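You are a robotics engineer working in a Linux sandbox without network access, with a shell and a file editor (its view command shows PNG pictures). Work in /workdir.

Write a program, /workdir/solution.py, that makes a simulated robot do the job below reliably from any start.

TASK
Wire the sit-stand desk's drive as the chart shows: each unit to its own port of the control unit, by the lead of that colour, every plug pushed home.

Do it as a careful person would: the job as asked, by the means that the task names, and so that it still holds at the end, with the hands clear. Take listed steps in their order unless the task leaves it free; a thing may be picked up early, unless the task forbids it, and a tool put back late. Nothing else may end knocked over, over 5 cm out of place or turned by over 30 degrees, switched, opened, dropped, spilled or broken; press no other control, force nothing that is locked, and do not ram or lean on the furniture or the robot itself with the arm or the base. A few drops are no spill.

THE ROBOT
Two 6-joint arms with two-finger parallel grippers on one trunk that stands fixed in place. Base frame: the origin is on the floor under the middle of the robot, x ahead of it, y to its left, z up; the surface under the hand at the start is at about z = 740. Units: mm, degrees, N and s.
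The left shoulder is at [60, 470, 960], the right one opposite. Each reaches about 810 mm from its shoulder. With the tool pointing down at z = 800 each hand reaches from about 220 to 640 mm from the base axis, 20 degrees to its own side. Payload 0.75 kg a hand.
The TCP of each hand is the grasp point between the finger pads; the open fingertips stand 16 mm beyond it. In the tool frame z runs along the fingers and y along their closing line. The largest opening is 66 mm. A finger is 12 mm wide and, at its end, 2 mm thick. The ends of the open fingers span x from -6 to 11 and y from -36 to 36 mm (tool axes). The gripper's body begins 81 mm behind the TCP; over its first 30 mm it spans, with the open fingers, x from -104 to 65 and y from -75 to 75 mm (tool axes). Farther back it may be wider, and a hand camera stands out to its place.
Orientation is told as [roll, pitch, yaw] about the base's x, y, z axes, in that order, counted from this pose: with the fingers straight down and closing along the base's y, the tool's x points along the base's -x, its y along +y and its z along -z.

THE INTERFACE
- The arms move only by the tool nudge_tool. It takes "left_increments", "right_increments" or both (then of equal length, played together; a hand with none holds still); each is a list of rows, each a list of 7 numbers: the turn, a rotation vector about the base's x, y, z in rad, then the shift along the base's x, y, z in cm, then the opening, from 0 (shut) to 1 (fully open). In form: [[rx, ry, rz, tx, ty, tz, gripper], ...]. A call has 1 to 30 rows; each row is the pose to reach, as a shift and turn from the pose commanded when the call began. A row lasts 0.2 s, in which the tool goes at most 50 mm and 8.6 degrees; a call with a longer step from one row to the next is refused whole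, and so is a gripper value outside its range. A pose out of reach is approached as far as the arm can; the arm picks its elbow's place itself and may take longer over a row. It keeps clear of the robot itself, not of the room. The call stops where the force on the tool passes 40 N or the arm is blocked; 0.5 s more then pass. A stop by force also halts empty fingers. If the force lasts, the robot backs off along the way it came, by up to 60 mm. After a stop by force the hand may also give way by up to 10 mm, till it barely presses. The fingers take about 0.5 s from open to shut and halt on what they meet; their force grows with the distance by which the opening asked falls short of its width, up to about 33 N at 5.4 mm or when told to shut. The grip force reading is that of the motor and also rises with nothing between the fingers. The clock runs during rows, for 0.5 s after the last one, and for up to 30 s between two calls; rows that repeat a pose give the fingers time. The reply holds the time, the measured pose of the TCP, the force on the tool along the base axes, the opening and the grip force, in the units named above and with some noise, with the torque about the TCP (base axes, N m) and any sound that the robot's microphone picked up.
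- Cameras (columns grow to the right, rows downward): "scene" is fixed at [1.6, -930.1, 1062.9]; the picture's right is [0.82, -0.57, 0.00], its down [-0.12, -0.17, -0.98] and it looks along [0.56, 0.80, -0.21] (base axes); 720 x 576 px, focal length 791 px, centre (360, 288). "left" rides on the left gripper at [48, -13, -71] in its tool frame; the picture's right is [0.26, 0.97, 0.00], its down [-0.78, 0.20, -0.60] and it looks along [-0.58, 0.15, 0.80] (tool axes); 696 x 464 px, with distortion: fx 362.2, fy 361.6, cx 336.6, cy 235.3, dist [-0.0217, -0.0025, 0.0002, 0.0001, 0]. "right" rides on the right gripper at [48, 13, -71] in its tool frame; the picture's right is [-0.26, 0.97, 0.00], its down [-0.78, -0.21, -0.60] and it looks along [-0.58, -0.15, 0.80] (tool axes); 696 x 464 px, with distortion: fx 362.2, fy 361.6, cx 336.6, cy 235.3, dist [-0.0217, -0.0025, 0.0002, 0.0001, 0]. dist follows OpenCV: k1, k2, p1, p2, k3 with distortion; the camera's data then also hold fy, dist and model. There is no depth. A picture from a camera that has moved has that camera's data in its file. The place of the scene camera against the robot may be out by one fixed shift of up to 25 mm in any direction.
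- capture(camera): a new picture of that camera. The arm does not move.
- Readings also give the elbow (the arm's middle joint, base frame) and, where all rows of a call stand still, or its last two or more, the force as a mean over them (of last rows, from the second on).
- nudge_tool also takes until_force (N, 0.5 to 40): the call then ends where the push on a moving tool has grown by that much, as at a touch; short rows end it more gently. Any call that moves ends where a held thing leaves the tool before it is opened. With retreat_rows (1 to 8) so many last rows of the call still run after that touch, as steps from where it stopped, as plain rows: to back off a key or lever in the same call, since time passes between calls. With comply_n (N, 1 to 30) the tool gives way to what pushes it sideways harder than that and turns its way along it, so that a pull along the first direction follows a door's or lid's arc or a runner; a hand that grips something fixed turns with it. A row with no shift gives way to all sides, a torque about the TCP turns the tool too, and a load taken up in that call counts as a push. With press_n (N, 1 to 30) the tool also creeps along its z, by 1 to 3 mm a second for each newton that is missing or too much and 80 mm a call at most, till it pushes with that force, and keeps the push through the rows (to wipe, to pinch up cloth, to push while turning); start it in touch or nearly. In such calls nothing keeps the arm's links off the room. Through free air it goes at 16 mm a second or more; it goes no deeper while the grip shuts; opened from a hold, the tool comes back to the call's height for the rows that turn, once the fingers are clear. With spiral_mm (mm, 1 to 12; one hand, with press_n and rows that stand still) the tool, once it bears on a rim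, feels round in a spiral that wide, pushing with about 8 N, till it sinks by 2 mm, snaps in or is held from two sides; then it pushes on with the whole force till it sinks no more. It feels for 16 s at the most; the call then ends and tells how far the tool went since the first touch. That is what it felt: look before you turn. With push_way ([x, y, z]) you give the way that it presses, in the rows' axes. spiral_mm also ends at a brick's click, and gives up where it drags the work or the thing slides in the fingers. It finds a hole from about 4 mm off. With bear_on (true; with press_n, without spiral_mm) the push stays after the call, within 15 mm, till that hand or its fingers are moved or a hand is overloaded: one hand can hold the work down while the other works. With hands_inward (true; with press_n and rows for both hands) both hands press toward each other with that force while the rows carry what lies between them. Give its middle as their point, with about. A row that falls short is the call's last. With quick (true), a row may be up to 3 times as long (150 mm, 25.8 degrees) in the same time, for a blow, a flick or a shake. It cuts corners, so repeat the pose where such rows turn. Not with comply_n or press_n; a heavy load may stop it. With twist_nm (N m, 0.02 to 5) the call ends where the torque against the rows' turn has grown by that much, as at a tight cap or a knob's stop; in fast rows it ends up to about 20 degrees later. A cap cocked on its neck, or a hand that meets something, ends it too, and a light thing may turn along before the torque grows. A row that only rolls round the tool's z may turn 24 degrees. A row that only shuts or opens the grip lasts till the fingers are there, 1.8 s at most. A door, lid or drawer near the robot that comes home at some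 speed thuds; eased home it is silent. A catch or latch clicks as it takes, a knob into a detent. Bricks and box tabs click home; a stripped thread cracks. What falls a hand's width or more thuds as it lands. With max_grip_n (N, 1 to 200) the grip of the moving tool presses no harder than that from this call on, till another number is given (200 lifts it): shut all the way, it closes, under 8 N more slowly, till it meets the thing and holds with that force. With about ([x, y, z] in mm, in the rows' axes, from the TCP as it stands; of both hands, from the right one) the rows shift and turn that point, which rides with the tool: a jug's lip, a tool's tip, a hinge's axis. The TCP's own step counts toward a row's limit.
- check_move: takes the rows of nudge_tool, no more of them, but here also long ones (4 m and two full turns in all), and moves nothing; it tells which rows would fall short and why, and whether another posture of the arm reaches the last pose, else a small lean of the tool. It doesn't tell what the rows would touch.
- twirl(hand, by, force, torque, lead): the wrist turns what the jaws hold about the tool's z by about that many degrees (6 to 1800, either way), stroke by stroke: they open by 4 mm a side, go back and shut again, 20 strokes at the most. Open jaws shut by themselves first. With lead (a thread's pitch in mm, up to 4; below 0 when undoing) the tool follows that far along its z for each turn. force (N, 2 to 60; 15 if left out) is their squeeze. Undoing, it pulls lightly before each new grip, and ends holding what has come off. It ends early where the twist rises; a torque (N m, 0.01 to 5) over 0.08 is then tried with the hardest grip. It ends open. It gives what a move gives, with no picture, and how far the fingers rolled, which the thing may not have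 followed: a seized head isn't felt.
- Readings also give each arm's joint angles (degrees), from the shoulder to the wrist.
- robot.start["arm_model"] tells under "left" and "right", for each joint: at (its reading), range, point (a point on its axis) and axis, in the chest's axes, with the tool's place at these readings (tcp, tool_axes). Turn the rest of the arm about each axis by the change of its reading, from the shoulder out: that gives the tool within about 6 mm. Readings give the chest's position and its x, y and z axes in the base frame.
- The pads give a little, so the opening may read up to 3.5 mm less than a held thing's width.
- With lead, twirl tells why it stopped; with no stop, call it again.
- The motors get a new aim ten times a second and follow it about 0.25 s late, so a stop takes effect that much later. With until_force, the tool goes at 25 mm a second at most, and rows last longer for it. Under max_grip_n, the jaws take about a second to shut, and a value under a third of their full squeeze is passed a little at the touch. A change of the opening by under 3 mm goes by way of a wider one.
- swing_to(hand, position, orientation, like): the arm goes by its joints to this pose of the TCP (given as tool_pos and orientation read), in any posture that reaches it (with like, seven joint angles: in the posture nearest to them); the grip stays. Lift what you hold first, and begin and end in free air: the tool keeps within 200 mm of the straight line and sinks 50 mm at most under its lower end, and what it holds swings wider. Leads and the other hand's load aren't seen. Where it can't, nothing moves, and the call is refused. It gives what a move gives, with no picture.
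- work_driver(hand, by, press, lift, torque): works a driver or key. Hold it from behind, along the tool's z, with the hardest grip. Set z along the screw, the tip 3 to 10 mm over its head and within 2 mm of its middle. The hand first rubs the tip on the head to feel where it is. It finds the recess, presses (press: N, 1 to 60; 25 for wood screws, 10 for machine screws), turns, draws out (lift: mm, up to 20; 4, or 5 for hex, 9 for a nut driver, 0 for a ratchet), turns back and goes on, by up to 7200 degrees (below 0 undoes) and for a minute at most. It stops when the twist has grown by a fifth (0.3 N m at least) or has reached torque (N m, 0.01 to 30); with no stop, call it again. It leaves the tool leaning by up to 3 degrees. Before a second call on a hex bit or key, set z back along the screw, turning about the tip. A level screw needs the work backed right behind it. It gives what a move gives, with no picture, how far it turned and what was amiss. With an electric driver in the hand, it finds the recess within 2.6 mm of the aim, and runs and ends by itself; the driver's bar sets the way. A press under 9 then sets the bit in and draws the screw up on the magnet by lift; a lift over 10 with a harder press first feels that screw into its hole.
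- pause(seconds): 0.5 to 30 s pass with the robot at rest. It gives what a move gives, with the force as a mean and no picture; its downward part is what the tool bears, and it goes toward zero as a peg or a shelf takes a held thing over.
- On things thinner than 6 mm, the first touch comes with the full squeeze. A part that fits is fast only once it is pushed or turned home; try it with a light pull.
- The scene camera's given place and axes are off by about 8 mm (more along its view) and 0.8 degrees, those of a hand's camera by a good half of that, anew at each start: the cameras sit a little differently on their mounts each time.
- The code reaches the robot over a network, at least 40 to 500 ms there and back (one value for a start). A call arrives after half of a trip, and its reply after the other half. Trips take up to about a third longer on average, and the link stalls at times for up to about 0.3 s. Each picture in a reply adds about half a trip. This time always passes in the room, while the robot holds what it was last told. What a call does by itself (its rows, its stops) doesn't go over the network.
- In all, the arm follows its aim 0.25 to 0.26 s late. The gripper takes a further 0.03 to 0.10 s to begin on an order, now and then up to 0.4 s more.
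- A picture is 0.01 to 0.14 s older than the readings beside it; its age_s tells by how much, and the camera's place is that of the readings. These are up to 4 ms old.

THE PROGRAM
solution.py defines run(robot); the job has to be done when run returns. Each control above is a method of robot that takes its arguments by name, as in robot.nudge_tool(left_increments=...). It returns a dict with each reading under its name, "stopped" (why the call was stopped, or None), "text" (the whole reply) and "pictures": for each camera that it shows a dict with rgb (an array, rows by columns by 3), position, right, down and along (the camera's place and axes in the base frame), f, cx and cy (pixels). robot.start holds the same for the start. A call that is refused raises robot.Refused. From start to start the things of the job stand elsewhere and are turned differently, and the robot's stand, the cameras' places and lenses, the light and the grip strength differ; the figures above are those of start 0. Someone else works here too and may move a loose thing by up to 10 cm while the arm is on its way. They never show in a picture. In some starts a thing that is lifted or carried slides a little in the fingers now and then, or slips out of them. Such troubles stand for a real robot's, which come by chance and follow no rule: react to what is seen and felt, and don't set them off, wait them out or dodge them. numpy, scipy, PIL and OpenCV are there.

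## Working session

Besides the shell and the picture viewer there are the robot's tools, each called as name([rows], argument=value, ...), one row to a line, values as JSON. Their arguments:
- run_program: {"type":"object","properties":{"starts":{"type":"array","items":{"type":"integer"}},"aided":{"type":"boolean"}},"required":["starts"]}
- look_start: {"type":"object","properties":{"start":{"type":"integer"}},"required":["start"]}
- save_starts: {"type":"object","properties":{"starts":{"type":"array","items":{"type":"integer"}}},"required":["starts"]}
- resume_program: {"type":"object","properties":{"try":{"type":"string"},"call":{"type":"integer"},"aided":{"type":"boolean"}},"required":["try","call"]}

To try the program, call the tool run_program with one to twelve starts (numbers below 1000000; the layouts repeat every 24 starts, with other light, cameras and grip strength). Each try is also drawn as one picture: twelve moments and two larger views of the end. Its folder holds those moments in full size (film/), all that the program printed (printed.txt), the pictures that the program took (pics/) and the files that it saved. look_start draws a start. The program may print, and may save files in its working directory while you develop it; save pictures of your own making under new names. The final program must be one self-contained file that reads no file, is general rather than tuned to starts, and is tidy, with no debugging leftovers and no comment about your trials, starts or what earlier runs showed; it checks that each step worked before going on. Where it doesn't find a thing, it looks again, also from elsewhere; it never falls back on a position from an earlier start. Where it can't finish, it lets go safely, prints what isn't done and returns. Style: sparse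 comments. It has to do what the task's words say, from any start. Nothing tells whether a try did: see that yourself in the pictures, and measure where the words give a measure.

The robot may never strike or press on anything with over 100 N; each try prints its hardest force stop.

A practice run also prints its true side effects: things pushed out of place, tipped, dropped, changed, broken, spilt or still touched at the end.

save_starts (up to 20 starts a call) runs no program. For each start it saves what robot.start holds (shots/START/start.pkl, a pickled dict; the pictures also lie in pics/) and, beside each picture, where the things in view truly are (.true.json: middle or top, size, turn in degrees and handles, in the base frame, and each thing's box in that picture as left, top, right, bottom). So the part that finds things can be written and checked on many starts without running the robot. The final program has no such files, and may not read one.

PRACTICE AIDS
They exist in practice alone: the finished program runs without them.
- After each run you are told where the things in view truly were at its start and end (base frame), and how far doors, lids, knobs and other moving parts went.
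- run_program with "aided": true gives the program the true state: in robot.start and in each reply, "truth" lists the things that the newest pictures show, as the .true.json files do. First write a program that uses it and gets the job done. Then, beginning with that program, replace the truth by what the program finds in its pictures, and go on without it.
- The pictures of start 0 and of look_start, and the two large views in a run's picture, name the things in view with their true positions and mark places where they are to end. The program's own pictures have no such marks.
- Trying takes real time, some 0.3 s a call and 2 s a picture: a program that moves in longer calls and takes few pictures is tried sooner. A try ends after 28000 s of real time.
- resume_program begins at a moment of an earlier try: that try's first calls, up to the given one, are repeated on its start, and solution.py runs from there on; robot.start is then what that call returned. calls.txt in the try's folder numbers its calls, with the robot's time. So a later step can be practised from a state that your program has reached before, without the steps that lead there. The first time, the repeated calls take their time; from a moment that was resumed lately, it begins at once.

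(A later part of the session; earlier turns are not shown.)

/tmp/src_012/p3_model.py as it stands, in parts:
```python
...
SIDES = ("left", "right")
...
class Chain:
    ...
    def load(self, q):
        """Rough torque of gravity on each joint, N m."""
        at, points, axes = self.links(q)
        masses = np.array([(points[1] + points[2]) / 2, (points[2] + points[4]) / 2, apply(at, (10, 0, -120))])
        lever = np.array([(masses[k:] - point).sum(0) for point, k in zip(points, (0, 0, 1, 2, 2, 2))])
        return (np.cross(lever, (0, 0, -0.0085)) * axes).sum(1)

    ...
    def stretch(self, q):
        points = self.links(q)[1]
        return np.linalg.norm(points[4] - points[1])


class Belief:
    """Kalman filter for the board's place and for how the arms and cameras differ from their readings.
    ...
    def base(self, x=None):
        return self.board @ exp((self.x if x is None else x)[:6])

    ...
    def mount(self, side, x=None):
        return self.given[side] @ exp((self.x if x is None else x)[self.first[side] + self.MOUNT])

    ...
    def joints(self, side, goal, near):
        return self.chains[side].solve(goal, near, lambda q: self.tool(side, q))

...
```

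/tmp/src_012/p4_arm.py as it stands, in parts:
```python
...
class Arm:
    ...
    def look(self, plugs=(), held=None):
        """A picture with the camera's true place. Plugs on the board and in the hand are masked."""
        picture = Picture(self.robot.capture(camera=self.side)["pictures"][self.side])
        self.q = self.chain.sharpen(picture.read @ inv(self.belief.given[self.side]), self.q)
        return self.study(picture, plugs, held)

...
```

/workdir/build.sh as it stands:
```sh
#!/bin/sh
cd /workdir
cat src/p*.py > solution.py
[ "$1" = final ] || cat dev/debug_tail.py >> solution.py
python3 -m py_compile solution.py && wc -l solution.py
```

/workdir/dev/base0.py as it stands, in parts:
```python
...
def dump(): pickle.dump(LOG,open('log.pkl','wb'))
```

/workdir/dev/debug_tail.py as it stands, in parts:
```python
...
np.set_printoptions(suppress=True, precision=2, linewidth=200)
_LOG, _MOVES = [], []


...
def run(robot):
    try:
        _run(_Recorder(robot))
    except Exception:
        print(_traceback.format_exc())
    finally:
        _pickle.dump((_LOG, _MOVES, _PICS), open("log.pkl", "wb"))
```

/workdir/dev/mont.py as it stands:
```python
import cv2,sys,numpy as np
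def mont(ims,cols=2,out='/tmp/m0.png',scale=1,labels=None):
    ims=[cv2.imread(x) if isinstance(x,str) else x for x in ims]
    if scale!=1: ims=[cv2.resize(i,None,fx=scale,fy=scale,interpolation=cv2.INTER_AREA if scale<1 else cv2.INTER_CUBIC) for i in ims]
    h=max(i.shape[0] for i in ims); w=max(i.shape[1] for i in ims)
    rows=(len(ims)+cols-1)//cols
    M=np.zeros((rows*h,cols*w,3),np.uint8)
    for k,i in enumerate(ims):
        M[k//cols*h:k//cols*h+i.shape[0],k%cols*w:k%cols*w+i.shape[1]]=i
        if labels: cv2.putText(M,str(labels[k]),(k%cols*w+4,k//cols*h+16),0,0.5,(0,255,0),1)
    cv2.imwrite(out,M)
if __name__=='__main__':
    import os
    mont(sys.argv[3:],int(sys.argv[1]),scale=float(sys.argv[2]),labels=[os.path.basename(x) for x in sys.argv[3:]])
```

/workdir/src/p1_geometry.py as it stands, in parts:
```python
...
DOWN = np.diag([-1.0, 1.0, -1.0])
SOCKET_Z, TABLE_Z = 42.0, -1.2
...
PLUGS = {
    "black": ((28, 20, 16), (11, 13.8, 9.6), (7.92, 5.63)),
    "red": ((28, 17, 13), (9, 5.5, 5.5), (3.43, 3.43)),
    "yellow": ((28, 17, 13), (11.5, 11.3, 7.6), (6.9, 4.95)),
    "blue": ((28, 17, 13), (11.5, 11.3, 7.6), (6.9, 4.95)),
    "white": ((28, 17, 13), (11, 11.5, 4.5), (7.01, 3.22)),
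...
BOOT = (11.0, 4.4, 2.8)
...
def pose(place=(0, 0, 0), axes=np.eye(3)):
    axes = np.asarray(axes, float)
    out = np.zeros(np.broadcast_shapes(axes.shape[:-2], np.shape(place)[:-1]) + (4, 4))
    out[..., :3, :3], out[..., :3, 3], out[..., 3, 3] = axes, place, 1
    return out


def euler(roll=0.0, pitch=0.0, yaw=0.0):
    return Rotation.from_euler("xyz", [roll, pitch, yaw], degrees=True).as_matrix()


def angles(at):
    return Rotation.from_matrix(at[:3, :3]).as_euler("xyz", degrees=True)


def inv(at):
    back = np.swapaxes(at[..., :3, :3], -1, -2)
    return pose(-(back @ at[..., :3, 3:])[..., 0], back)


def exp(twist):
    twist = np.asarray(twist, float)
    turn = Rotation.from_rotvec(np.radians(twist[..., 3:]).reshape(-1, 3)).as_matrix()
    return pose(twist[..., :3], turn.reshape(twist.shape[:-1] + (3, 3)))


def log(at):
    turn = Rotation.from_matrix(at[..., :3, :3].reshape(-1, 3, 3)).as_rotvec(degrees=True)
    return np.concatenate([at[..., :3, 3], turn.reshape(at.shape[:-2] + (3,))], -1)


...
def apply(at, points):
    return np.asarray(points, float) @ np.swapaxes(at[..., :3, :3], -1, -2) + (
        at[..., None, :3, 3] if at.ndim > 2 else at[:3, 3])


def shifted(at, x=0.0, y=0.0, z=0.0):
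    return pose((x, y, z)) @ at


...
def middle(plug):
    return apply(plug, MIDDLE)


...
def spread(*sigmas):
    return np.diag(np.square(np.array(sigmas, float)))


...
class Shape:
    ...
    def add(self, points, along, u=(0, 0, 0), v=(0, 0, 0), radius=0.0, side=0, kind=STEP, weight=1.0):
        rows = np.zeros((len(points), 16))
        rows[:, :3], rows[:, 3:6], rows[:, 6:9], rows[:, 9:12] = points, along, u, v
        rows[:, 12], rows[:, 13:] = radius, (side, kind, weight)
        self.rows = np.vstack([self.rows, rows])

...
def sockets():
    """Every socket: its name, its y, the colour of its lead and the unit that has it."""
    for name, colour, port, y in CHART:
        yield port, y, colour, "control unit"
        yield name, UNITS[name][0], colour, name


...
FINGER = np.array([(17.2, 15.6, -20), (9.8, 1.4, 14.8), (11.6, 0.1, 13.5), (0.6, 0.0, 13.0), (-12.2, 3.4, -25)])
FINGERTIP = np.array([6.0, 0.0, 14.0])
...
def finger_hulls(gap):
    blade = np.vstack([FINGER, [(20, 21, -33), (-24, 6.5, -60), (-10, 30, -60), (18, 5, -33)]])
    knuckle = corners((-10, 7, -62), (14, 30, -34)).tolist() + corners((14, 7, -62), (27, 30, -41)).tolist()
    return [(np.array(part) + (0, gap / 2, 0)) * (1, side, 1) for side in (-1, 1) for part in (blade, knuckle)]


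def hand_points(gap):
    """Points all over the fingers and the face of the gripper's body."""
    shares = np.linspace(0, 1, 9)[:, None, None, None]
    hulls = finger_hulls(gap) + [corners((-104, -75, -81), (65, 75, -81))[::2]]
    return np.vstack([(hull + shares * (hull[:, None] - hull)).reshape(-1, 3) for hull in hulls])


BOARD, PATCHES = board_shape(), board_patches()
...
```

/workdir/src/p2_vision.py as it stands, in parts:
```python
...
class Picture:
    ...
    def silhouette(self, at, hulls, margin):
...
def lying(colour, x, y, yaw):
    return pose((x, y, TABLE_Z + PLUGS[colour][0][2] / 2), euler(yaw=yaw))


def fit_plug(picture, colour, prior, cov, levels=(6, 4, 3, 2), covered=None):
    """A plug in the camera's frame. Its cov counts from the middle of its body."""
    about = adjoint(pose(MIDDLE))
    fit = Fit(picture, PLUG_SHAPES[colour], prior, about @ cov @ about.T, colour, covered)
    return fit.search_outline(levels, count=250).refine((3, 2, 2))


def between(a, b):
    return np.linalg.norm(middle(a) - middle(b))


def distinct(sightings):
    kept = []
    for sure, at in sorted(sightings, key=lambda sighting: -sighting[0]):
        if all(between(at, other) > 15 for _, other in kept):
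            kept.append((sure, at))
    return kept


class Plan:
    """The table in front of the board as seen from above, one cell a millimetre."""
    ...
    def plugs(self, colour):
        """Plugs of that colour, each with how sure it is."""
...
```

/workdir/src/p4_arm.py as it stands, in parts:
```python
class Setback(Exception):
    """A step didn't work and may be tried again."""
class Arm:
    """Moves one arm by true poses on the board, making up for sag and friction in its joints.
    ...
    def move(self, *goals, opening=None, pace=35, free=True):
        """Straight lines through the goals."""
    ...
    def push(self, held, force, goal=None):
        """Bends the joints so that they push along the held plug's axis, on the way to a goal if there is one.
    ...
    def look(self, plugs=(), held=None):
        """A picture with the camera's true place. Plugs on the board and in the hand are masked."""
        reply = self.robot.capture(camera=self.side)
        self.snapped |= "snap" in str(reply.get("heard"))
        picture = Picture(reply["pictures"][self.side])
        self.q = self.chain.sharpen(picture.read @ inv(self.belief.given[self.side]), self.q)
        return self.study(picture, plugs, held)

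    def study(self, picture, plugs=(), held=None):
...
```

```bash
cd /workdir; python3 - <<'EOF'
f='src/p4_arm.py'
s=open(f).read()
s=s.replace('''        reply = self.robot.capture(camera=self.side)
        self.snapped |= "snap" in str(reply.get("heard"))
        picture = Picture(reply["pictures"][self.side])
''','''        picture = Picture(self.robot.capture(camera=self.side)["pictures"][self.side])
''')
open(f,'w').write(s)
EOF
cat > src/p5_job.py <<'EOF'


LEANS = (9, 12, 15, 20, 25, 30, 35, 40, 45)
BODY_X, BOOT_X = -16, -35
MOST_FAILURES = 7


def grip_on(colour, lean, x=BODY_X, height=1.8):
    """The tool in the frame of a plug that it holds: fingers leaning forward, their ends that high."""
    axes = euler(pitch=-lean) @ DOWN
    lowest = min((axes @ (point - FINGERTIP))[2] for point in FINGER[1:4])
    return pose(np.array([x, 0, height - PLUGS[colour][0][2] / 2 - lowest]) - axes @ FINGERTIP, axes)


def drawn_back(tool, distance):
    return tool @ pose((0, 0, -distance))


class End:
    """One end of a lead: where it is to go and where it was last seen."""

    def __init__(self, name, y, colour, owner):
        self.name, self.colour, self.inner, self.y = name, colour, name != owner, y
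        self.socket, self.width = pose((0, y, SOCKET_Z)), PLUGS[colour][0][1]
        self.at, self.known, self.seated, self.home = None, False, False, False
        self.failures = self.misses = 0

    @property
    def level(self):
        return self.at if self.seated else lying(self.colour, *self.at[:2, 3], angles(self.at)[2])


class Job:
    def __init__(self, robot):
        self.robot, self.belief = robot, Belief(robot.start)
        self.arms = {side: Arm(robot, self.belief, side) for side in SIDES}
        self.ends = [End(*socket) for socket in sockets()]
        self.parked, self.surveys = set(), 0
        for side, arm in self.arms.items():
            arm.study(Picture(robot.start["pictures"][side]))

    def loose(self, colour=None):
        return [end for end in self.ends if not end.seated and colour in (None, end.colour)]

    def look(self, arm, held=None):
        return arm.look([(end.colour, end.at) for end in self.ends if end.seated], held)

    def travel(self, arm, *goals):
        """Moves the empty hand, above the leads."""
        rise = [shifted(arm.tool, z=95 - arm.tool[2, 3])] if arm.tool[2, 3] < 80 else []
        arm.move(*rise, *goals, opening=66, pace=45)

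    def park(self, arm):
        if arm.side not in self.parked:
            self.travel(arm, shifted(arm.tool, -20, z=max(5, 140 - arm.tool[2, 3])),
                        inv(self.belief.base()) @ pose((340, 400 * arm.sign, 1000), DOWN))
            self.parked.add(arm.side)

    def use(self, arm):
        for other in self.arms.values():
            if other is not arm:
                self.park(other)
        self.parked.discard(arm.side)

    def ease(self, arm, goal):
        """How comfortably the arm takes that pose; below 0 it can't."""
        x, y = (self.belief.base() @ goal)[:2, 3] - arm.chain.points[0, :2]
        bearing = -np.degrees(np.arctan2(y, x))
        q = self.belief.joints(arm.side, goal, np.array([bearing, 30, 90, 0, 55, bearing]))
        if q is None or abs(q[3]) > 100:
            return -1
        return min((598 - arm.chain.stretch(q)) / 35, (q[4] - 4) / 16, (165 - abs(q[5])) / 20, 1)

    def survey(self):
        """Looks along the whole table, from other places each time, and notes where the plugs lie."""
        places = ((85, 255, 425), (25, 190, 355, 510), (135, 300, 465))[self.surveys % 3]
        back, seen = max(-215, 270 - self.belief.base()[0, 3]) + 25 * (self.surveys % 2), []
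        self.surveys += 1
        for arm in sorted(self.arms.values(), key=lambda arm: arm.side in self.parked):
            self.use(arm)
            for y in places:
                try:
                    self.travel(arm, pose((back, y * arm.sign, 235), euler(pitch=np.degrees((back + 215) / 300)) @ DOWN))
                except Setback:
                    continue
                plan = Plan(self.look(arm))
                seen += [(colour, found) for colour in PLUGS if self.loose(colour) for found in plan.plugs(colour)]
        for colour in PLUGS:
            ends, found = self.loose(colour), distinct(found for shade, found in seen if shade == colour)
            self.assign(ends, [at for _, at in found[:len(ends)]])

    def assign(self, ends, found):
        def cost(end, at):
            if end.at is None or end.colour != "black":
                return ((at[1, 3] - end.y) / 30) ** 2
            return min(between(at, end.at), 25) + 0.1 * between(at, end.at)

        if len(found) < len(ends) and ends[0].colour == "black" and self.surveys < 3:
            ends, found = [end for end in ends if not end.inner], [at for at in found if abs(at[1, 3]) > 250]
        for end in ends:
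            end.known = False
        costs = np.array([[cost(end, at) for at in found] for end in ends]).reshape(len(ends), len(found))
        for i, j in zip(*linear_sum_assignment(costs)):
            ends[i].at, ends[i].known = found[j], True
            print("  ", ends[i].name, ends[i].colour, found[j][:3, 3], angles(found[j]))

    def next_end(self):
        """The end to do now, so that plugs that are home cover the loose ones least."""
        todo = [end for end in self.ends if end.known and not end.home and end.failures < MOST_FAILURES]

        def harm(first, later):
            x, y = middle(later.at)[:2]
            cover = np.interp(x, (-190, -120, -70), (0, 0.25, 1)) * np.interp(abs(y - first.y), (30, 60), (1, 0))
            usual = first.inner if first.inner != later.inner else (abs(first.y) > abs(later.y)) == first.inner
            same_side = first.y * later.y > 0
            mates = same_side and first.colour == later.colour
            delay = 0.3 * (first.failures > later.failures + 1)
            return cover * (not later.seated) + (not usual) * (0.5 if mates else 0.04 * same_side) + delay

        harms = {(a, b): harm(a, b) for a in todo for b in todo if a is not b}

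        @functools.cache
        def best(rest):
            options = [(sum(harms[a, b] for b in rest if b is not a) + best(tuple(b for b in rest if b is not a))[0], a)
                       for a in rest]
            return min(options, key=lambda option: option[0], default=(0, None))

        return best(tuple(todo))[1]

    def clash(self, end, tool, gap):
        """How deep the hand would reach into the board, the units or the plugs in them, mm."""
        boxes = list(BOARD.solids) + [((-65, other.y - 9, 30), (0, other.y + 9, 50))
                                      for other in self.ends if other.seated and other is not end]
        points, boxes = apply(tool, hand_points(gap))[:, None], np.array(boxes)
        return max(0, np.minimum(points - boxes[:, 0], boxes[:, 1] - points).min(2).max() + 2)

    def choose(self, end):
        """The arm and the grip, and whether these bring the plug home or only to a better place."""
        options, height = [], (1.8, 5.0)[end.misses % 2]
        for x, gap in ((BODY_X, end.width + 12), (BOOT_X, 20))[:1 if end.seated else 2]:
            for lean in LEANS:
                grip = grip_on(end.colour, lean, x, height if x == BODY_X else 1.8)
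                clash = self.clash(end, end.level @ grip, gap)
                for arm in self.arms.values():
                    ease, seat = (self.ease(arm, at @ grip) for at in (end.level, shifted(end.socket, 5)))
                    whole = seat > 0 and x == BODY_X
                    worth = min(ease, seat) + (3 if end.misses % 4 != 2 or end.seated else -3) if whole else ease
                    if ease > 0:
                        options.append((worth - abs(lean - 15) / 30 - 0.6 * clash - 0.5 * (x == BOOT_X), arm, grip, whole))
        if not options:
            raise Setback("it is out of reach")
        return max(options, key=lambda option: option[0])[1:]

    def locate(self, arm, end, grip):
        """Finds the plug afresh and tells how far it was from where it was last seen."""
        view = shifted(drawn_back(end.level @ grip, 105), -15, z=15)
        self.travel(arm, shifted(view, z=25), view)
        others = [other.at for other in self.loose(end.colour) if other is not end and other.known]
        found = [at for _, at in Plan(self.look(arm)).plugs(end.colour)
                 if all(between(at, other) > min(15, between(at, end.at)) for other in others)]
        at = min(found, key=lambda at: between(at, end.at), default=None)
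        if at is None or between(at, end.at) > (25 if end.colour == "black" else 130):
            end.known = False
            raise Setback("it isn't where it was")
        moved, end.at = between(at, end.at), at
        print("found", round(moved, 1), at[:3, 3], angles(at))
        return moved

    def follow(self, arm, end):
        picture = self.look(arm)
        fit = fit_plug(picture, end.colour, inv(picture.camera) @ end.at, spread(2, 2, 0.8, 3, 1.5, 3), (9, 6, 4, 3, 2), picture.fingers)
        print("follow", round(fit.share, 2), log(inv(end.at) @ picture.camera @ fit.at))
        if fit.share > 0.4 and not end.seated:
            end.at = picture.camera @ fit.at

    def grasp(self, arm, end, grip, by_boot):
        """Takes hold of the plug and gives its pose in the tool's frame."""
        def over(distance):
            return drawn_back(end.level @ grip, distance)

        arm.move(over(70), over(48), opening=20 if by_boot else end.width + 12)
        arm.move(over(34))
        arm.move(over(24))
        self.follow(arm, end)
        end.misses += 1
        for distance in (15, 9, 4, 0):
            arm.move(over(distance), pace=7)
        offset = log(inv(end.level) @ arm.tool @ inv(grip))
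        arm.grip(0)
        print("gap", arm.gap, "offset", offset)
        if not (2 < arm.gap < 14 if by_boot else end.width - 3 < arm.gap < end.width + 0.7):
            raise Setback("the fingers missed it")
        end.misses = 0
        return inv(exp(offset * (1, 0, 1, 0, 1, 0)) @ grip)

    def lay(self, arm, end, grip):
        """Puts the held plug down in the open, near its socket."""
        def cost(spot):
            crowd = sum(np.interp(np.hypot(0.4 * (spot[0, 3] + 20 - other.at[0, 3]), spot[1, 3] - other.at[1, 3]), (25, 55), (1, 0))
                        for other in self.ends if other is not end and other.at is not None)
            return crowd + abs(spot[1, 3] - end.y) / 150 + abs(spot[0, 3] + 110) / 150 + 9 * (self.ease(arm, spot @ grip) < 0.2)

        spot = min((lying(end.colour, x, end.y + y, 0) for x in (-100, -135, -170) for y in range(-160, 161, 20)), key=cost)
        print("lay", spot[:3, 3])
        arm.move(self.lifted(arm), shifted(spot @ grip, z=50), shifted(spot @ grip, z=12), pace=20, free=False)
        arm.move(shifted(spot @ grip, z=3), pace=5, free=False)
        end.at = spot

    def lifted(self, arm):
        x, _, z = arm.tool[:3, 3]
        return shifted(arm.tool, min(0, -90 - x), z=max(0, 65 - z))

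    def check(self, arm, end, held):
        """Where the plug sits in the fingers now: as it was gripped, unless it has plainly slid."""
        if arm.gap < end.width - 5:
            end.known = False
            raise Setback("it slipped out")
        picture = self.look(arm, (end.colour, held))
        tool = inv(self.belief.mount(arm.side))
        near = picture.silhouette(tool, finger_hulls(arm.gap)[2 * (arm.sign < 0):][:2], 1)
        firm, slid = (fit_plug(picture, end.colour, tool @ held, cov, levels, near) for cov, levels in (
            (spread(0.7, 0.4, 0.7, 0.5, 1, 0.6), (6, 4, 3, 2)), (spread(4, 0.4, 2, 0.5, 9, 1), (14, 10, 7, 5, 3, 2))))
        print("check", *[x for fit in (firm, slid) for x in (round(fit.share, 2), log(inv(tool @ held) @ fit.at))])
        if slid.share > max(firm.share + 0.12, 0.45):
            print("SLID")
            return (inv(tool) @ slid.at,) * 2
        return held, inv(tool) @ firm.at if firm.share > 0.4 else held

    def press(self, arm, end, held):
        """Pushes along the socket, harder where it sticks. Tells whether the plug snapped home."""
        def depth():
            return (arm.tool @ held)[0, 3]

        force, stops, arm.snapped = 0.0, 0, False
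        for _ in range(20):
            before = depth()
            stops += not arm.push(held, force, shifted(end.socket, min(before + 2.2, 2.5)) @ inv(held))
            print("push", force, log(inv(end.socket) @ arm.tool @ held), arm.force)
            force += 3.5 * (depth() - before < 1)
            if arm.snapped or stops > 2 or depth() > 4.5 or force > (28 if depth() > 3 - PLUGS[end.colour][1][0] else 8):
                break
        arm.push(held, 0)
        return arm.snapped

    def draw_out(self, arm, end, held):
        tip = PLUGS[end.colour][1][0]
        for force in (0, 5, 10, 15, 20, 24):
            x = (arm.tool @ held)[0, 3]
            if x < -tip + 2:
                break
            arm.push(held, -force - 0.01, shifted(end.socket, x - 3) @ inv(held))
        else:
            arm.push(held, 0)
            end.at, end.seated = shifted(end.socket, min(0, (arm.tool @ held)[0, 3])), True
            raise Setback("it sticks in the socket")
        arm.move(shifted(arm.tool, -15), shifted(end.socket, -tip - 44) @ inv(held), pace=5, free=False)

    def insert(self, arm, end, gripped):
        tip, held = PLUGS[end.colour][1][0], gripped

        def at(x, y=0.0, z=0.0):
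            return shifted(end.socket, x - tip, y, z) @ inv(held)

        arm.move(self.lifted(arm), at(-60, z=20), at(-50, z=5), at(-42), pace=20)
        for aside in ((0, 0), (0, 0), (0, 1.3), (0, -1.3), (1.2, 0), (-1.2, 0)):
            for steps in ((-36, -30), (-25, -20, -16, -12)):
                for x in steps:
                    arm.move(at(x, *aside), pace=7)
                gripped, held = self.check(arm, end, gripped)
            held = held @ pose((0, -aside[0], -aside[1]))
            for x in (-8, -5, -2):
                arm.move(at(x), pace=7)
                print(x, log(inv(end.socket) @ arm.tool @ held), arm.force)
            if self.press(arm, end, held):
                end.at, end.seated, end.home = end.socket, True, True
                return
            print("NO SNAP")
            self.draw_out(arm, end, held)
        raise Setback("it won't go in")

    def release(self, arm, end):
        arm.grip(min(66, arm.gap + 10))
        arm.move(shifted(drawn_back(arm.tool, 20), z=10), pace=10, free=False)
        arm.move(shifted(drawn_back(arm.tool, 20), z=12), opening=66)

    def verify(self, picture, end):
        """Judges from a picture whether the plug is home."""
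        cov = spread(1, 0.7, 0.7, 1, 1.5, 1)
        fits = [fit_plug(picture, end.colour, inv(picture.camera) @ shifted(end.socket, -out), cov, (3, 2), picture.fingers)
                for out in (0, 4, 8)]
        best = max(fits, key=lambda fit: fit.share + 0.1 * (fit is fits[0]))
        x = (picture.camera @ best.at)[0, 3]
        print("seat", end.name, [(round(fit.share, 2), round((picture.camera @ fit.at)[0, 3], 1)) for fit in fits], best.count)
        if best.count < 40:
            return
        if best.share < 0.25:
            end.seated = end.home = end.known = False
        elif x < -2.5:
            end.at, end.home = shifted(end.socket, x), False

    def connect(self, end):
        for _ in range(3):
            arm, grip, whole = self.choose(end)
            print("====", end.name, end.colour, arm.side, round(-angles(grip @ DOWN)[1]), whole, grip[:3, 3])
            self.use(arm)
            if end.seated:
                self.travel(arm, drawn_back(end.at @ grip, 90))
            if end.seated or self.locate(arm, end, grip) < 12:
                break
        try:
            held = self.grasp(arm, end, grip, apply(grip, FINGERTIP)[0] < -28)
            if end.seated:
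                self.press(arm, end, held)
                end.at, end.home = end.socket, True
            else:
                arm.move(shifted(arm.tool, 0.3 * min(0, -70 - end.at[0, 3]), z=10), pace=6)
                self.carry(arm, end, grip, held, whole)
        finally:
            self.release(arm, end)
        if end.home:
            self.verify(self.look(arm), end)

    def carry(self, arm, end, grip, held, whole):
        try:
            if whole:
                self.insert(arm, end, held)
        finally:
            if arm.gap < 1.5 or "left the tool" in str(arm.reply["stopped"]):
                end.known = False
            elif not end.seated:
                self.lay(arm, end, grip)

    def inspect(self):
        """A last look at every plug that is thought to be home."""
        for y in (390, 235, 60, -60, -235, -390):
            views = [(self.ease(arm, view) - abs(lean - 20) / 40, arm, view) for arm in self.arms.values() for lean in LEANS
                     for view in [drawn_back(pose((0, y, SOCKET_Z)) @ grip_on("red", lean), 85)]]
            _, arm, view = max(views, key=lambda option: option[0])
            self.use(arm)
            self.travel(arm, view)
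            picture = self.look(arm)
            for end in self.ends:
                if end.home and abs(end.y - y) < 50:
                    self.verify(picture, end)

    def work(self):
        inspections = 0
        while True:
            end = self.next_end()
            wanted = [end for end in self.ends if not end.home and end.failures < MOST_FAILURES]
            if end and all(other.known or other.at is None for other in wanted):
                try:
                    self.connect(end)
                except Setback as trouble:
                    print(f"{end.name}: {trouble}")
                end.failures += not end.home
            elif wanted:
                self.survey()
                for end in wanted:
                    end.failures += 2 * (not end.known)
                    end.at = end.at if end.known else None
            elif inspections < 3:
                before = [end.home for end in self.ends]
                self.inspect()
                inspections += 3 if before == [end.home for end in self.ends] else 1
            else:
                return


def run(robot):
    job = Job(robot)
    try:
        job.work()
    except (Setback, robot.Refused) as trouble:
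        print(f"Had to stop: {trouble}")
    for arm in sorted(job.arms.values(), key=lambda arm: arm.tool[2, 3]):
        try:
            job.park(arm)
        except (Setback, robot.Refused):
            arm.grip(66)
    left = [end.name for end in job.ends if not end.home]
    print(f"Not plugged in: {', '.join(left)}." if left else "All twelve plugs are home.")
EOF
./build.sh; cat > dev/t_choose.py <<'EOF'
exec(open('/workdir/dev/lib.py').read())
import time,io,contextlib
COL=dict(motor='black',red='red',yellow='yellow',blue='blue')
for i in map(int,sys.argv[1:]):
    st=pickle.load(open(f'shots/{i}/start.pkl','rb'))
    class R: start=st
    job=Job(R); B=job.belief.base()
    things={}
    for f in glob.glob(f'shots/{i}/pics/*.true.json'):
        d=json.load(open(f)); d=d if isinstance(d,list) else d['things']
        for t in d: things[(t['name'],tuple(t.get('centre',())))]=t
    job.surveys=5
    for c in ('black','red','yellow','blue'):
        found=[]
        for t in things.values():
            if t['name'].endswith('lead plug') and COL[t['name'].split()[0]]==c:
                p=apply(inv(B),t['centre']); a=t['yaw']+90
                found.append(lying(c,p[0]+13.5*np.cos(np.radians(a)),p[1]+13.5*np.sin(np.radians(a)),a))
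        with contextlib.redirect_stdout(io.StringIO()): job.assign(job.loose(c),found)
    for e in job.loose('white'): e.at,e.known=lying('white',-120,-150 if e.inner else -320,0),True
    out=[]; t0=time.time()
    while e:=job.next_end():
        try:
            arm,grip,whole=job.choose(e); cl=job.clash(e,e.level@grip,e.width+12 if grip[0,3]>-33 else 20)
            out.append('%s:%s%d%s%s'%(e.name[:5],arm.side[0],round(-angles(grip@DOWN)[1]),'' if whole else '(BOOT)' if apply(grip,FINGERTIP)[0]<-28 else '(RELAY)','!%.0f'%cl if cl>0 else ''))
        except Setback: out.append(e.name+':UNREACH')
        e.home=e.seated=True; e.at=e.socket
    print(i,job.belief.placed,B[:2,3].round(),' '.join(out),'%.0fs'%(time.time()-t0))
EOF
(python3 dev/t_choose.py $(seq 0 11) > /tmp/c1.txt &  python3 dev/t_choose.py $(seq 12 23) > /tmp/c2.txt; wait); cat /tmp/c1.txt /tmp/c2.txt
```

```text
1375 solution.pyTraceback (most recent call last):
  File "/workdir/dev/t_choose.py", line 25, in <module>
    out.append('%s:%s%d%s%s'%(e.name[:5],arm.side[0],round(-angles(grip@DOWN)[1]),'' if whole else '(BOOT)' if apply(grip,FINGERTIP)[0]<-28 else '(RELAY)','!%.0f'%cl if cl>0 else ''))
                                                                   ~~~~^~~~~
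ValueError: matmul: Input operand 1 has a mismatch in its core dimension 0, with gufunc signature (n?,k),(k,m?)->(n?,m?) (size 3 is different from 4)
Traceback (most recent call last):
  File "/workdir/dev/t_choose.py", line 25, in <module>
    out.append('%s:%s%d%s%s'%(e.name[:5],arm.side[0],round(-angles(grip@DOWN)[1]),'' if whole else '(BOOT)' if apply(grip,FINGERTIP)[0]<-28 else '(RELAY)','!%.0f'%cl if cl>0 else ''))
                                                                   ~~~~^~~~~
ValueError: matmul: Input operand 1 has a mismatch in its core dimension 0, with gufunc signature (n?,k),(k,m?)->(n?,m?) (size 3 is different from 4)
```

```bash
cd /workdir; sed -i 's/angles(grip @ DOWN)/angles(grip[:3, :3] @ DOWN)/' src/p5_job.py; sed -i 's/angles(grip@DOWN)/angles(grip[:3,:3]@DOWN)/' dev/t_choose.py; ./build.sh
(python3 dev/t_choose.py $(seq 0 11) > /tmp/c1.txt &  python3 dev/t_choose.py $(seq 12 23) > /tmp/c2.txt; wait); cat /tmp/c1.txt /tmp/c2.txt
```

```text
1375 solution.py
Still running in the background as job /tmp/bash_jobs.1000/889faaccbe99 (pid 3299).
```

```bash
cd /workdir; kill -- -$(cat /tmp/bash_jobs.1000/889faaccbe99/pid); cat /tmp/c1.txt /tmp/c2.txt; python3 - <<'EOF'
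exec(open('/workdir/dev/lib.py').read())
import time
st=pickle.load(open(f'shots/2/start.pkl','rb'))
class R: start=st
t=time.time(); job=Job(R); print('init',time.time()-t)
e=job.ends[0]; e.at=lying('black',-70,30,5); e.known=True
t=time.time(); job.clash(e,e.level@grip_on('black',15),30); print('clash',time.time()-t,len(hand_points(30)))
t=time.time(); job.ease(job.arms['left'],e.level@grip_on('black',15)); print('ease',time.time()-t)
t=time.time(); job.ease(job.arms['right'],shifted(e.level,y=300)@grip_on('black',15)); print('ease far',time.time()-t)
t=time.time(); job.choose(e); print('choose',time.time()-t)
for e in job.ends: e.at=lying('black',-70,e.y,5); e.known=True
t=time.time(); job.next_end(); print('next',time.time()-t)
EOF
```

```text
0 True [ 534. -159.] M1:r15 KEYS:r15 M2:r15 SENSE:r25 DC:r20 bump :l30 power:l15 left :l15 USB:r15 charg:r9 keypa:r12 right:r15 42s
1 True [424. -64.] M1:r15 DC:r30 SENSE:l35 bump :l12 power:l15 left :l9 M2:r15 USB:r15 KEYS:r15 charg:r9 keypa:r9 right:r9 42s
2 True [524. -15.] DC:l15 M1:l25 KEYS:r15 M2:r20 SENSE:l40 bump :l15 power:l15 left :l9 USB:r30 charg:r9 keypa:r9 right:r9 60s
3 True [ 538. -169.] SENSE:r15 DC:r20 M1:r15 bump :l35 power:l15 left :l15 KEYS:r15 M2:r15 USB:r15 charg:r12 keypa:r9 right:r9 44s
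4 True [479. -19.] KEYS:r15 M2:r15 SENSE:l25 DC:l15 M1:l15 bump :l15 power:l9 left :l9 USB:r15 charg:r9 keypa:r9 right:r9 34s
5 True [476. -65.] KEYS:r15 M2:r15 SENSE:r35 M1:r25 DC:l15 bump :l15 power:l9 left :l12 USB:r15 charg:r9 keypa:r12 right:r9 35s
6 True [482. -19.] DC:l15 M1:l15 SENSE:l20 bump :l12 power:l9 left :l9 M2:r15 USB:r15 KEYS:r25!0 charg:r9 keypa:r9 right:r9 50s
7 True [480. -65.] DC:l15 M1:r25 M2:r15 KEYS:r15 SENSE:r30 bump :l15 power:l15 left :l12 USB:r15 keypa:r15 charg:r9 right:r9 43s
8 True [ 526. -165.] DC:r20 M1:r15 SENSE:r25 bump :l35 power:l15 left :l15 KEYS:r15 M2:r15 USB:r12 charg:r9 keypa:r12 right:r9 40s
9 True [484. -74.] M2:r15 KEYS:r15 M1:r25 SENSE:l45 DC:l45 bump :l15 power:l15 left :l12 USB:r15 charg:r9 keypa:r15 right:r25(BOOT)!8 45s
10 True [481. -72.] M1:r25 KEYS:r15 M2:r15 SENSE:l45 DC:l25 bump :l15 power:l15 left :l12 USB:r15 charg:r9 keypa:r9 right:r12 43s
11 True [492. -55.] DC:l15 M1:r30 SENSE:l35 bump :l15 power:l15 left :l15 M2:r15 USB:r15 KEYS:r15 charg:r9 keypa:r9 right:r9 36s
init 3.8303375244140625
clash 0.00907754898071289 6210
ease 0.012559175491333008
ease far 0.056975603103637695
choose 1.8540832996368408
next 0.15566658973693848
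```

```bash
cd /workdir; python3 - <<'EOF'
f='src/p5_job.py'
s=open(f).read()
s=s.replace('''        x, y = (self.belief.base() @ goal)[:2, 3] - arm.chain.points[0, :2]
        bearing = -np.degrees(np.arctan2(y, x))
''','''        wrist = apply(self.belief.base() @ goal, (0, 0, -200)) - arm.chain.points[1]
        if np.linalg.norm(wrist) > 620:
            return -1
        bearing = -np.degrees(np.arctan2(wrist[1], wrist[0]))
''')
a=s.index("        options, height = []"); b=s.index("        if not options:\n            raise Setback(\"it is out of reach\")")
s=s[:a]+'''        options, height = [], (1.8, 5.0)[end.misses % 2]
        for x, gap in ((BODY_X, end.width + 12), (BOOT_X, 20)):
            for lean in LEANS:
                grip = grip_on(end.colour, lean, x, height if x == BODY_X else 1.8)
                cost = abs(lean - 15) / 30 + 0.6 * self.clash(end, end.level @ grip, gap) + 0.5 * (x == BOOT_X)
                for arm in self.arms.values():
                    ease = self.ease(arm, end.level @ grip)
                    seat = self.ease(arm, shifted(end.socket, 5) @ grip) if ease > 0 and x == BODY_X else -1
                    if seat > 0:
                        stubborn = end.misses % 4 == 2 and not end.seated
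                        options.append((min(ease, seat) - cost + (-3 if stubborn else 3), arm, grip, True))
                    elif ease > 0 and not end.seated:
                        options.append((ease - cost, arm, grip, False))
            if any(worth > 1 for worth, *_ in options):
                break
'''+s[b:]
open(f,'w').write(s)
EOF
./build.sh; python3 dev/t_choose.py 2 19
```

```text
1381 solution.py
2 True [524. -15.] DC:l15 M1:l25 KEYS:r15 M2:r20 SENSE:l40 bump :l15 power:l15 left :l9 USB:r30 charg:r9 keypa:r9 right:r9 5s
19 True [ 529. -172.] DC:r20 M1:r15 SENSE:r40 bump :l35 power:l15 left :l15 KEYS:r15 M2:r15 USB:r9 charg:r9 keypa:r9 right:r15 3s
```

run_program(starts=[2,9,8])

```text
start 2: the program ran to its end; ended at 5 s after 1 calls; force stops 0; side effects: none; picture: runs/013_start2/film.png
truly, at the start (base frame, mm): motor lead middle [293.0, 188.0, 742.0]; motor lead plug middle [390.0, 400.0, 748.0], turned -81.0 degrees; motor lead plug middle [449.0, 14.0, 748.0], turned -81.0 degrees; red lead middle [354.0, 227.0, 743.0]; red lead plug middle [454.0, 368.0, 746.0], turned -87.0 degrees; red lead plug middle [457.0, 89.0, 746.0], turned -92.0 degrees; yellow lead middle [365.0, 214.0, 743.0]; yellow lead plug middle [423.0, 302.0, 746.0], turned -87.0 degrees; yellow lead plug middle [452.0, 145.0, 746.0], turned -80.0 degrees; motor lead middle [301.0, -197.0, 742.0]; motor lead plug middle [370.0, -421.0, 748.0], turned -106.0 degrees; motor lead plug middle [480.0, -47.0, 748.0], turned -106.0 degrees; blue lead middle [305.0, -221.0, 743.0]; blue lead plug middle [390.0, -371.0, 746.0], turned -96.0 degrees; blue lead plug middle [421.0, -92.0, 746.0], turned -97.0 degrees; white lead middle [358.0, -298.0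, 743.0]
truly, at the end (base frame, mm): motor lead middle [293.0, 188.0, 742.0]; motor lead plug middle [390.0, 400.0, 748.0], turned -81.0 degrees; motor lead plug middle [449.0, 14.0, 748.0], turned -81.0 degrees; red lead middle [354.0, 227.0, 743.0]; red lead plug middle [454.0, 368.0, 746.0], turned -87.0 degrees; red lead plug middle [457.0, 89.0, 746.0], turned -92.0 degrees; yellow lead middle [365.0, 214.0, 743.0]; yellow lead plug middle [423.0, 302.0, 746.0], turned -87.0 degrees; yellow lead plug middle [452.0, 145.0, 746.0], turned -80.0 degrees; motor lead middle [301.0, -197.0, 742.0]; motor lead plug middle [370.0, -421.0, 748.0], turned -106.0 degrees; motor lead plug middle [480.0, -47.0, 748.0], turned -106.0 degrees; blue lead middle [305.0, -221.0, 743.0]; blue lead plug middle [390.0, -371.0, 746.0], turned -96.0 degrees; blue lead plug middle [421.0, -92.0, 746.0], turned -97.0 degrees; white lead middle [358.0, -298.0, 743.0]
   board (0.94627693533687, 762) [28.2  10.38 -1.21 -0.25 -0.97  1.27]
   board (0.9709873622312596, 309) [-4.16  0.07  0.42  0.76  1.41 -3.63]
Traceback (most recent call last):
  File "solution.py", line 1377, in run
    _run(_Recorder(robot))
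    ~~~~^^^^^^^^^^^^^^^^^^
  File "solution.py", line 1305, in run
    job.work()
    ~~~~~~~~^^
  File "solution.py", line 1290, in work
    self.survey()
    ~~~~~~~~~~~^^
  File "solution.py", line 1008, in survey
    self.use(arm)
    ~~~~~~~~^^^^^
  File "solution.py", line 988, in use
    self.park(other)
    ~~~~~~~~~^^^^^^^
  File "solution.py", line 981, in park
    self.travel(arm, shifted(arm.tool, -20, z=max(5, 140 - arm.tool[2, 3])),
    ~~~~~~~~~~~^^^^^^^^^^^^^^^^^^^^^^^^^^^^^^^^^^^^^^^^^^^^^^^^^^^^^^^^^^^^^
  File "solution.py", line 977, in travel
    arm.move(*rise, *goals, opening=66, pace=45)
    ~~~~~~~~^^^^^^^^^^^^^^^^^^^^^^^^^^^^^^^^^^^^
  File "solution.py", line 868, in move
    if not self.send(commands, [self.opening if opening is None else opening] * len(commands)):
           ~~~~~~~~~^^^^^^^^^^^^^^^^^^^^^^^^^^^^^^^^^^^^^^^^^^^^^^^^^^^^^^^^^^^^^^^^^^^^^^^^^^
  File "solution.py", line 1354, in _logged_send
    tool=self.tool, base=self.belief.base(), force=self.force, free=self.command(self.q, self.way)))
                                                   ^^^^^^^^^^
AttributeError: 'Arm' object has no attribute 'force'

start 9: the program ran to its end; ended at 6 s after 1 calls; force stops 0; side effects: none; picture: runs/013_start9/film.png
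truly, at the start (base frame, mm): motor lead middle [258.0, 166.0, 743.0]; motor lead plug middle [375.0, 367.0, 748.0], turned -87.0 degrees; motor lead plug middle [396.0, -23.0, 748.0], turned -87.0 degrees; red lead middle [343.0, 170.0, 743.0]; red lead plug middle [443.0, 310.0, 746.0], turned -90.0 degrees; red lead plug middle [442.0, 30.0, 746.0], turned -90.0 degrees; yellow lead middle [359.0, 160.0, 743.0]; yellow lead plug middle [434.0, 242.0, 746.0], turned -92.0 degrees; yellow lead plug middle [427.0, 72.0, 746.0], turned -92.0 degrees; motor lead middle [356.0, -357.0, 743.0]; motor lead plug middle [512.0, -537.0, 748.0], turned -81.0 degrees; motor lead plug middle [447.0, -152.0, 748.0], turned -83.0 degrees; blue lead middle [322.0, -197.0, 745.0]; blue lead plug middle [431.0, -339.0, 747.0], turned -94.0 degrees; blue lead plug middle [422.0, -65.0, 746.0], turned -93.0 degrees; white lead middle [355.0, -309.0, 744.0]
truly, at the end (base frame, mm): motor lead middle [258.0, 166.0, 743.0]; motor lead plug middle [375.0, 367.0, 748.0], turned -87.0 degrees; motor lead plug middle [396.0, -23.0, 748.0], turned -87.0 degrees; red lead middle [343.0, 170.0, 743.0]; red lead plug middle [443.0, 310.0, 746.0], turned -90.0 degrees; red lead plug middle [442.0, 30.0, 746.0], turned -90.0 degrees; yellow lead middle [359.0, 160.0, 743.0]; yellow lead plug middle [434.0, 242.0, 746.0], turned -92.0 degrees; yellow lead plug middle [427.0, 72.0, 746.0], turned -92.0 degrees; motor lead middle [356.0, -357.0, 743.0]; motor lead plug middle [512.0, -537.0, 748.0], turned -81.0 degrees; motor lead plug middle [447.0, -152.0, 748.0], turned -83.0 degrees; blue lead middle [322.0, -197.0, 745.0]; blue lead plug middle [431.0, -339.0, 747.0], turned -94.0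 degrees; blue lead plug middle [422.0, -65.0, 746.0], turned -93.0 degrees; white lead middle [355.0, -309.0, 744.0]
   board (0.8536286841195271, 627) [-11.5   55.09   1.63   3.93  -0.06  -0.77]
   board (0.9543540264606476, 584) [-10.75  -1.68   1.18   0.94  -1.06  -3.55]
Traceback (most recent call last):
  File "solution.py", line 1377, in run
    _run(_Recorder(robot))
    ~~~~^^^^^^^^^^^^^^^^^^
  File "solution.py", line 1305, in run
    job.work()
    ~~~~~~~~^^
  File "solution.py", line 1290, in work
    self.survey()
    ~~~~~~~~~~~^^
  File "solution.py", line 1008, in survey
    self.use(arm)
    ~~~~~~~~^^^^^
  File "solution.py", line 988, in use
    self.park(other)
    ~~~~~~~~~^^^^^^^
  File "solution.py", line 981, in park
    self.travel(arm, shifted(arm.tool, -20, z=max(5, 140 - arm.tool[2, 3])),
    ~~~~~~~~~~~^^^^^^^^^^^^^^^^^^^^^^^^^^^^^^^^^^^^^^^^^^^^^^^^^^^^^^^^^^^^^
  File "solution.py", line 977, in travel
    arm.move(*rise, *goals, opening=66, pace=45)
    ~~~~~~~~^^^^^^^^^^^^^^^^^^^^^^^^^^^^^^^^^^^^
  File "solution.py", line 868, in move
    if not self.send(commands, [self.opening if opening is None else opening] * len(commands)):
           ~~~~~~~~~^^^^^^^^^^^^^^^^^^^^^^^^^^^^^^^^^^^^^^^^^^^^^^^^^^^^^^^^^^^^^^^^^^^^^^^^^^
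  File "solution.py", line 1354, in _logged_send
    tool=self.tool, base=self.belief.base(), force=self.force, free=self.command(self.q, self.way)))
                                                   ^^^^^^^^^^
AttributeError: 'Arm' object has no attribute 'force'

start 8: the program ran to its end; ended at 4 s after 1 calls; force stops 0; side effects: none; picture: runs/013_start8/film.png
truly, at the start (base frame, mm): motor lead middle [269.0, 85.0, 724.0]; motor lead plug middle [415.0, 264.0, 748.0], turned -92.0 degrees; motor lead plug middle [373.0, -122.0, 749.0], turned -98.0 degrees; red lead middle [371.0, 104.0, 743.0]; red lead plug middle [502.0, 216.0, 746.0], turned -104.0 degrees; red lead plug middle [434.0, -56.0, 746.0], turned -104.0 degrees; yellow lead middle [401.0, 79.0, 743.0]; yellow lead plug middle [475.0, 162.0, 746.0], turned -92.0 degrees; yellow lead plug middle [469.0, -8.0, 746.0], turned -92.0 degrees; motor lead middle [241.0, -385.0, 708.0]; motor lead plug middle [382.0, -562.0, 750.0], turned -87.0 degrees; motor lead plug middle [334.0, -179.0, 750.0], turned -82.0 degrees; blue lead middle [331.0, -416.0, 743.0]; blue lead plug middle [451.0, -540.0, 746.0], turned -82.0 degrees; blue lead plug middle [412.0, -263.0, 746.0], turned -82.0 degrees; white lead middle [408.0, -357.0, 743.0]
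truly, at the end (base frame, mm): motor lead middle [269.0, 85.0, 724.0]; motor lead plug middle [415.0, 264.0, 748.0], turned -92.0 degrees; motor lead plug middle [373.0, -122.0, 749.0], turned -98.0 degrees; red lead middle [371.0, 104.0, 743.0]; red lead plug middle [502.0, 216.0, 746.0], turned -104.0 degrees; red lead plug middle [434.0, -56.0, 746.0], turned -104.0 degrees; yellow lead middle [401.0, 79.0, 743.0]; yellow lead plug middle [475.0, 162.0, 746.0], turned -92.0 degrees; yellow lead plug middle [469.0, -8.0, 746.0], turned -92.0 degrees; motor lead middle [241.0, -385.0, 708.0]; motor lead plug middle [382.0, -562.0, 750.0], turned -87.0 degrees; motor lead plug middle [334.0, -179.0, 750.0], turned -82.0 degrees; blue lead middle [331.0, -416.0, 743.0]; blue lead plug middle [451.0, -540.0, 746.0], turned -82.0 degrees; blue lead plug middle [412.0, -263.0, 746.0], turned -82.0 degrees; white lead middle [408.0, -357.0, 743.0]
   board (0.9125088429647109, 641) [ 31.69 166.34   4.39  -1.13  -0.01   0.81]
Traceback (most recent call last):
  File "solution.py", line 1377, in run
    _run(_Recorder(robot))
    ~~~~^^^^^^^^^^^^^^^^^^
  File "solution.py", line 1305, in run
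    job.work()
    ~~~~~~~~^^
  File "solution.py", line 1290, in work
    self.survey()
    ~~~~~~~~~~~^^
  File "solution.py", line 1008, in survey
    self.use(arm)
    ~~~~~~~~^^^^^
  File "solution.py", line 988, in use
    self.park(other)
    ~~~~~~~~~^^^^^^^
  File "solution.py", line 981, in park
    self.travel(arm, shifted(arm.tool, -20, z=max(5, 140 - arm.tool[2, 3])),
    ~~~~~~~~~~~^^^^^^^^^^^^^^^^^^^^^^^^^^^^^^^^^^^^^^^^^^^^^^^^^^^^^^^^^^^^^
  File "solution.py", line 977, in travel
    arm.move(*rise, *goals, opening=66, pace=45)
    ~~~~~~~~^^^^^^^^^^^^^^^^^^^^^^^^^^^^^^^^^^^^
  File "solution.py", line 868, in move
    if not self.send(commands, [self.opening if opening is None else opening] * len(commands)):
           ~~~~~~~~~^^^^^^^^^^^^^^^^^^^^^^^^^^^^^^^^^^^^^^^^^^^^^^^^^^^^^^^^^^^^^^^^^^^^^^^^^^
  File "solution.py", line 1354, in _logged_send
    tool=self.tool, base=self.belief.base(), force=self.force, free=self.command(self.q, self.way)))
                                                   ^^^^^^^^^^
AttributeError: 'Arm' object has no attribute 'force'
```

```bash
cd /workdir; python3 - <<'EOF'
f='dev/debug_tail.py'
s=open(f).read()
s=s.replace('''_LOG, _MOVES = [], []
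''','''_LOG, _MOVES, _TEXT, _print = [], [], [], print
Arm.force = property(lambda self: np.array(self.reply[self.side + "_contact_force"]))


def print(*args):
    line = " ".join(str(a) for a in args)
    _TEXT.append(line)
    if ":" in line and not line.startswith("  ") or line.startswith(("All", "NO SNAP", "SLID", "lay")):
        _print(line[:1500])
''')
s=s.replace('''        _pickle.dump(''','''        open("debug.txt", "w").write("\\n".join(_TEXT))
        _pickle.dump(''')
s=s.replace("print(_traceback.format_exc())","print(_traceback.format_exc()[-1400:])")
open(f,'w').write(s)
EOF
./build.sh; python3 -m pyflakes solution.py 2>&1 | head
```

```text
1390 solution.py
python3.13: No module named pyflakes
```

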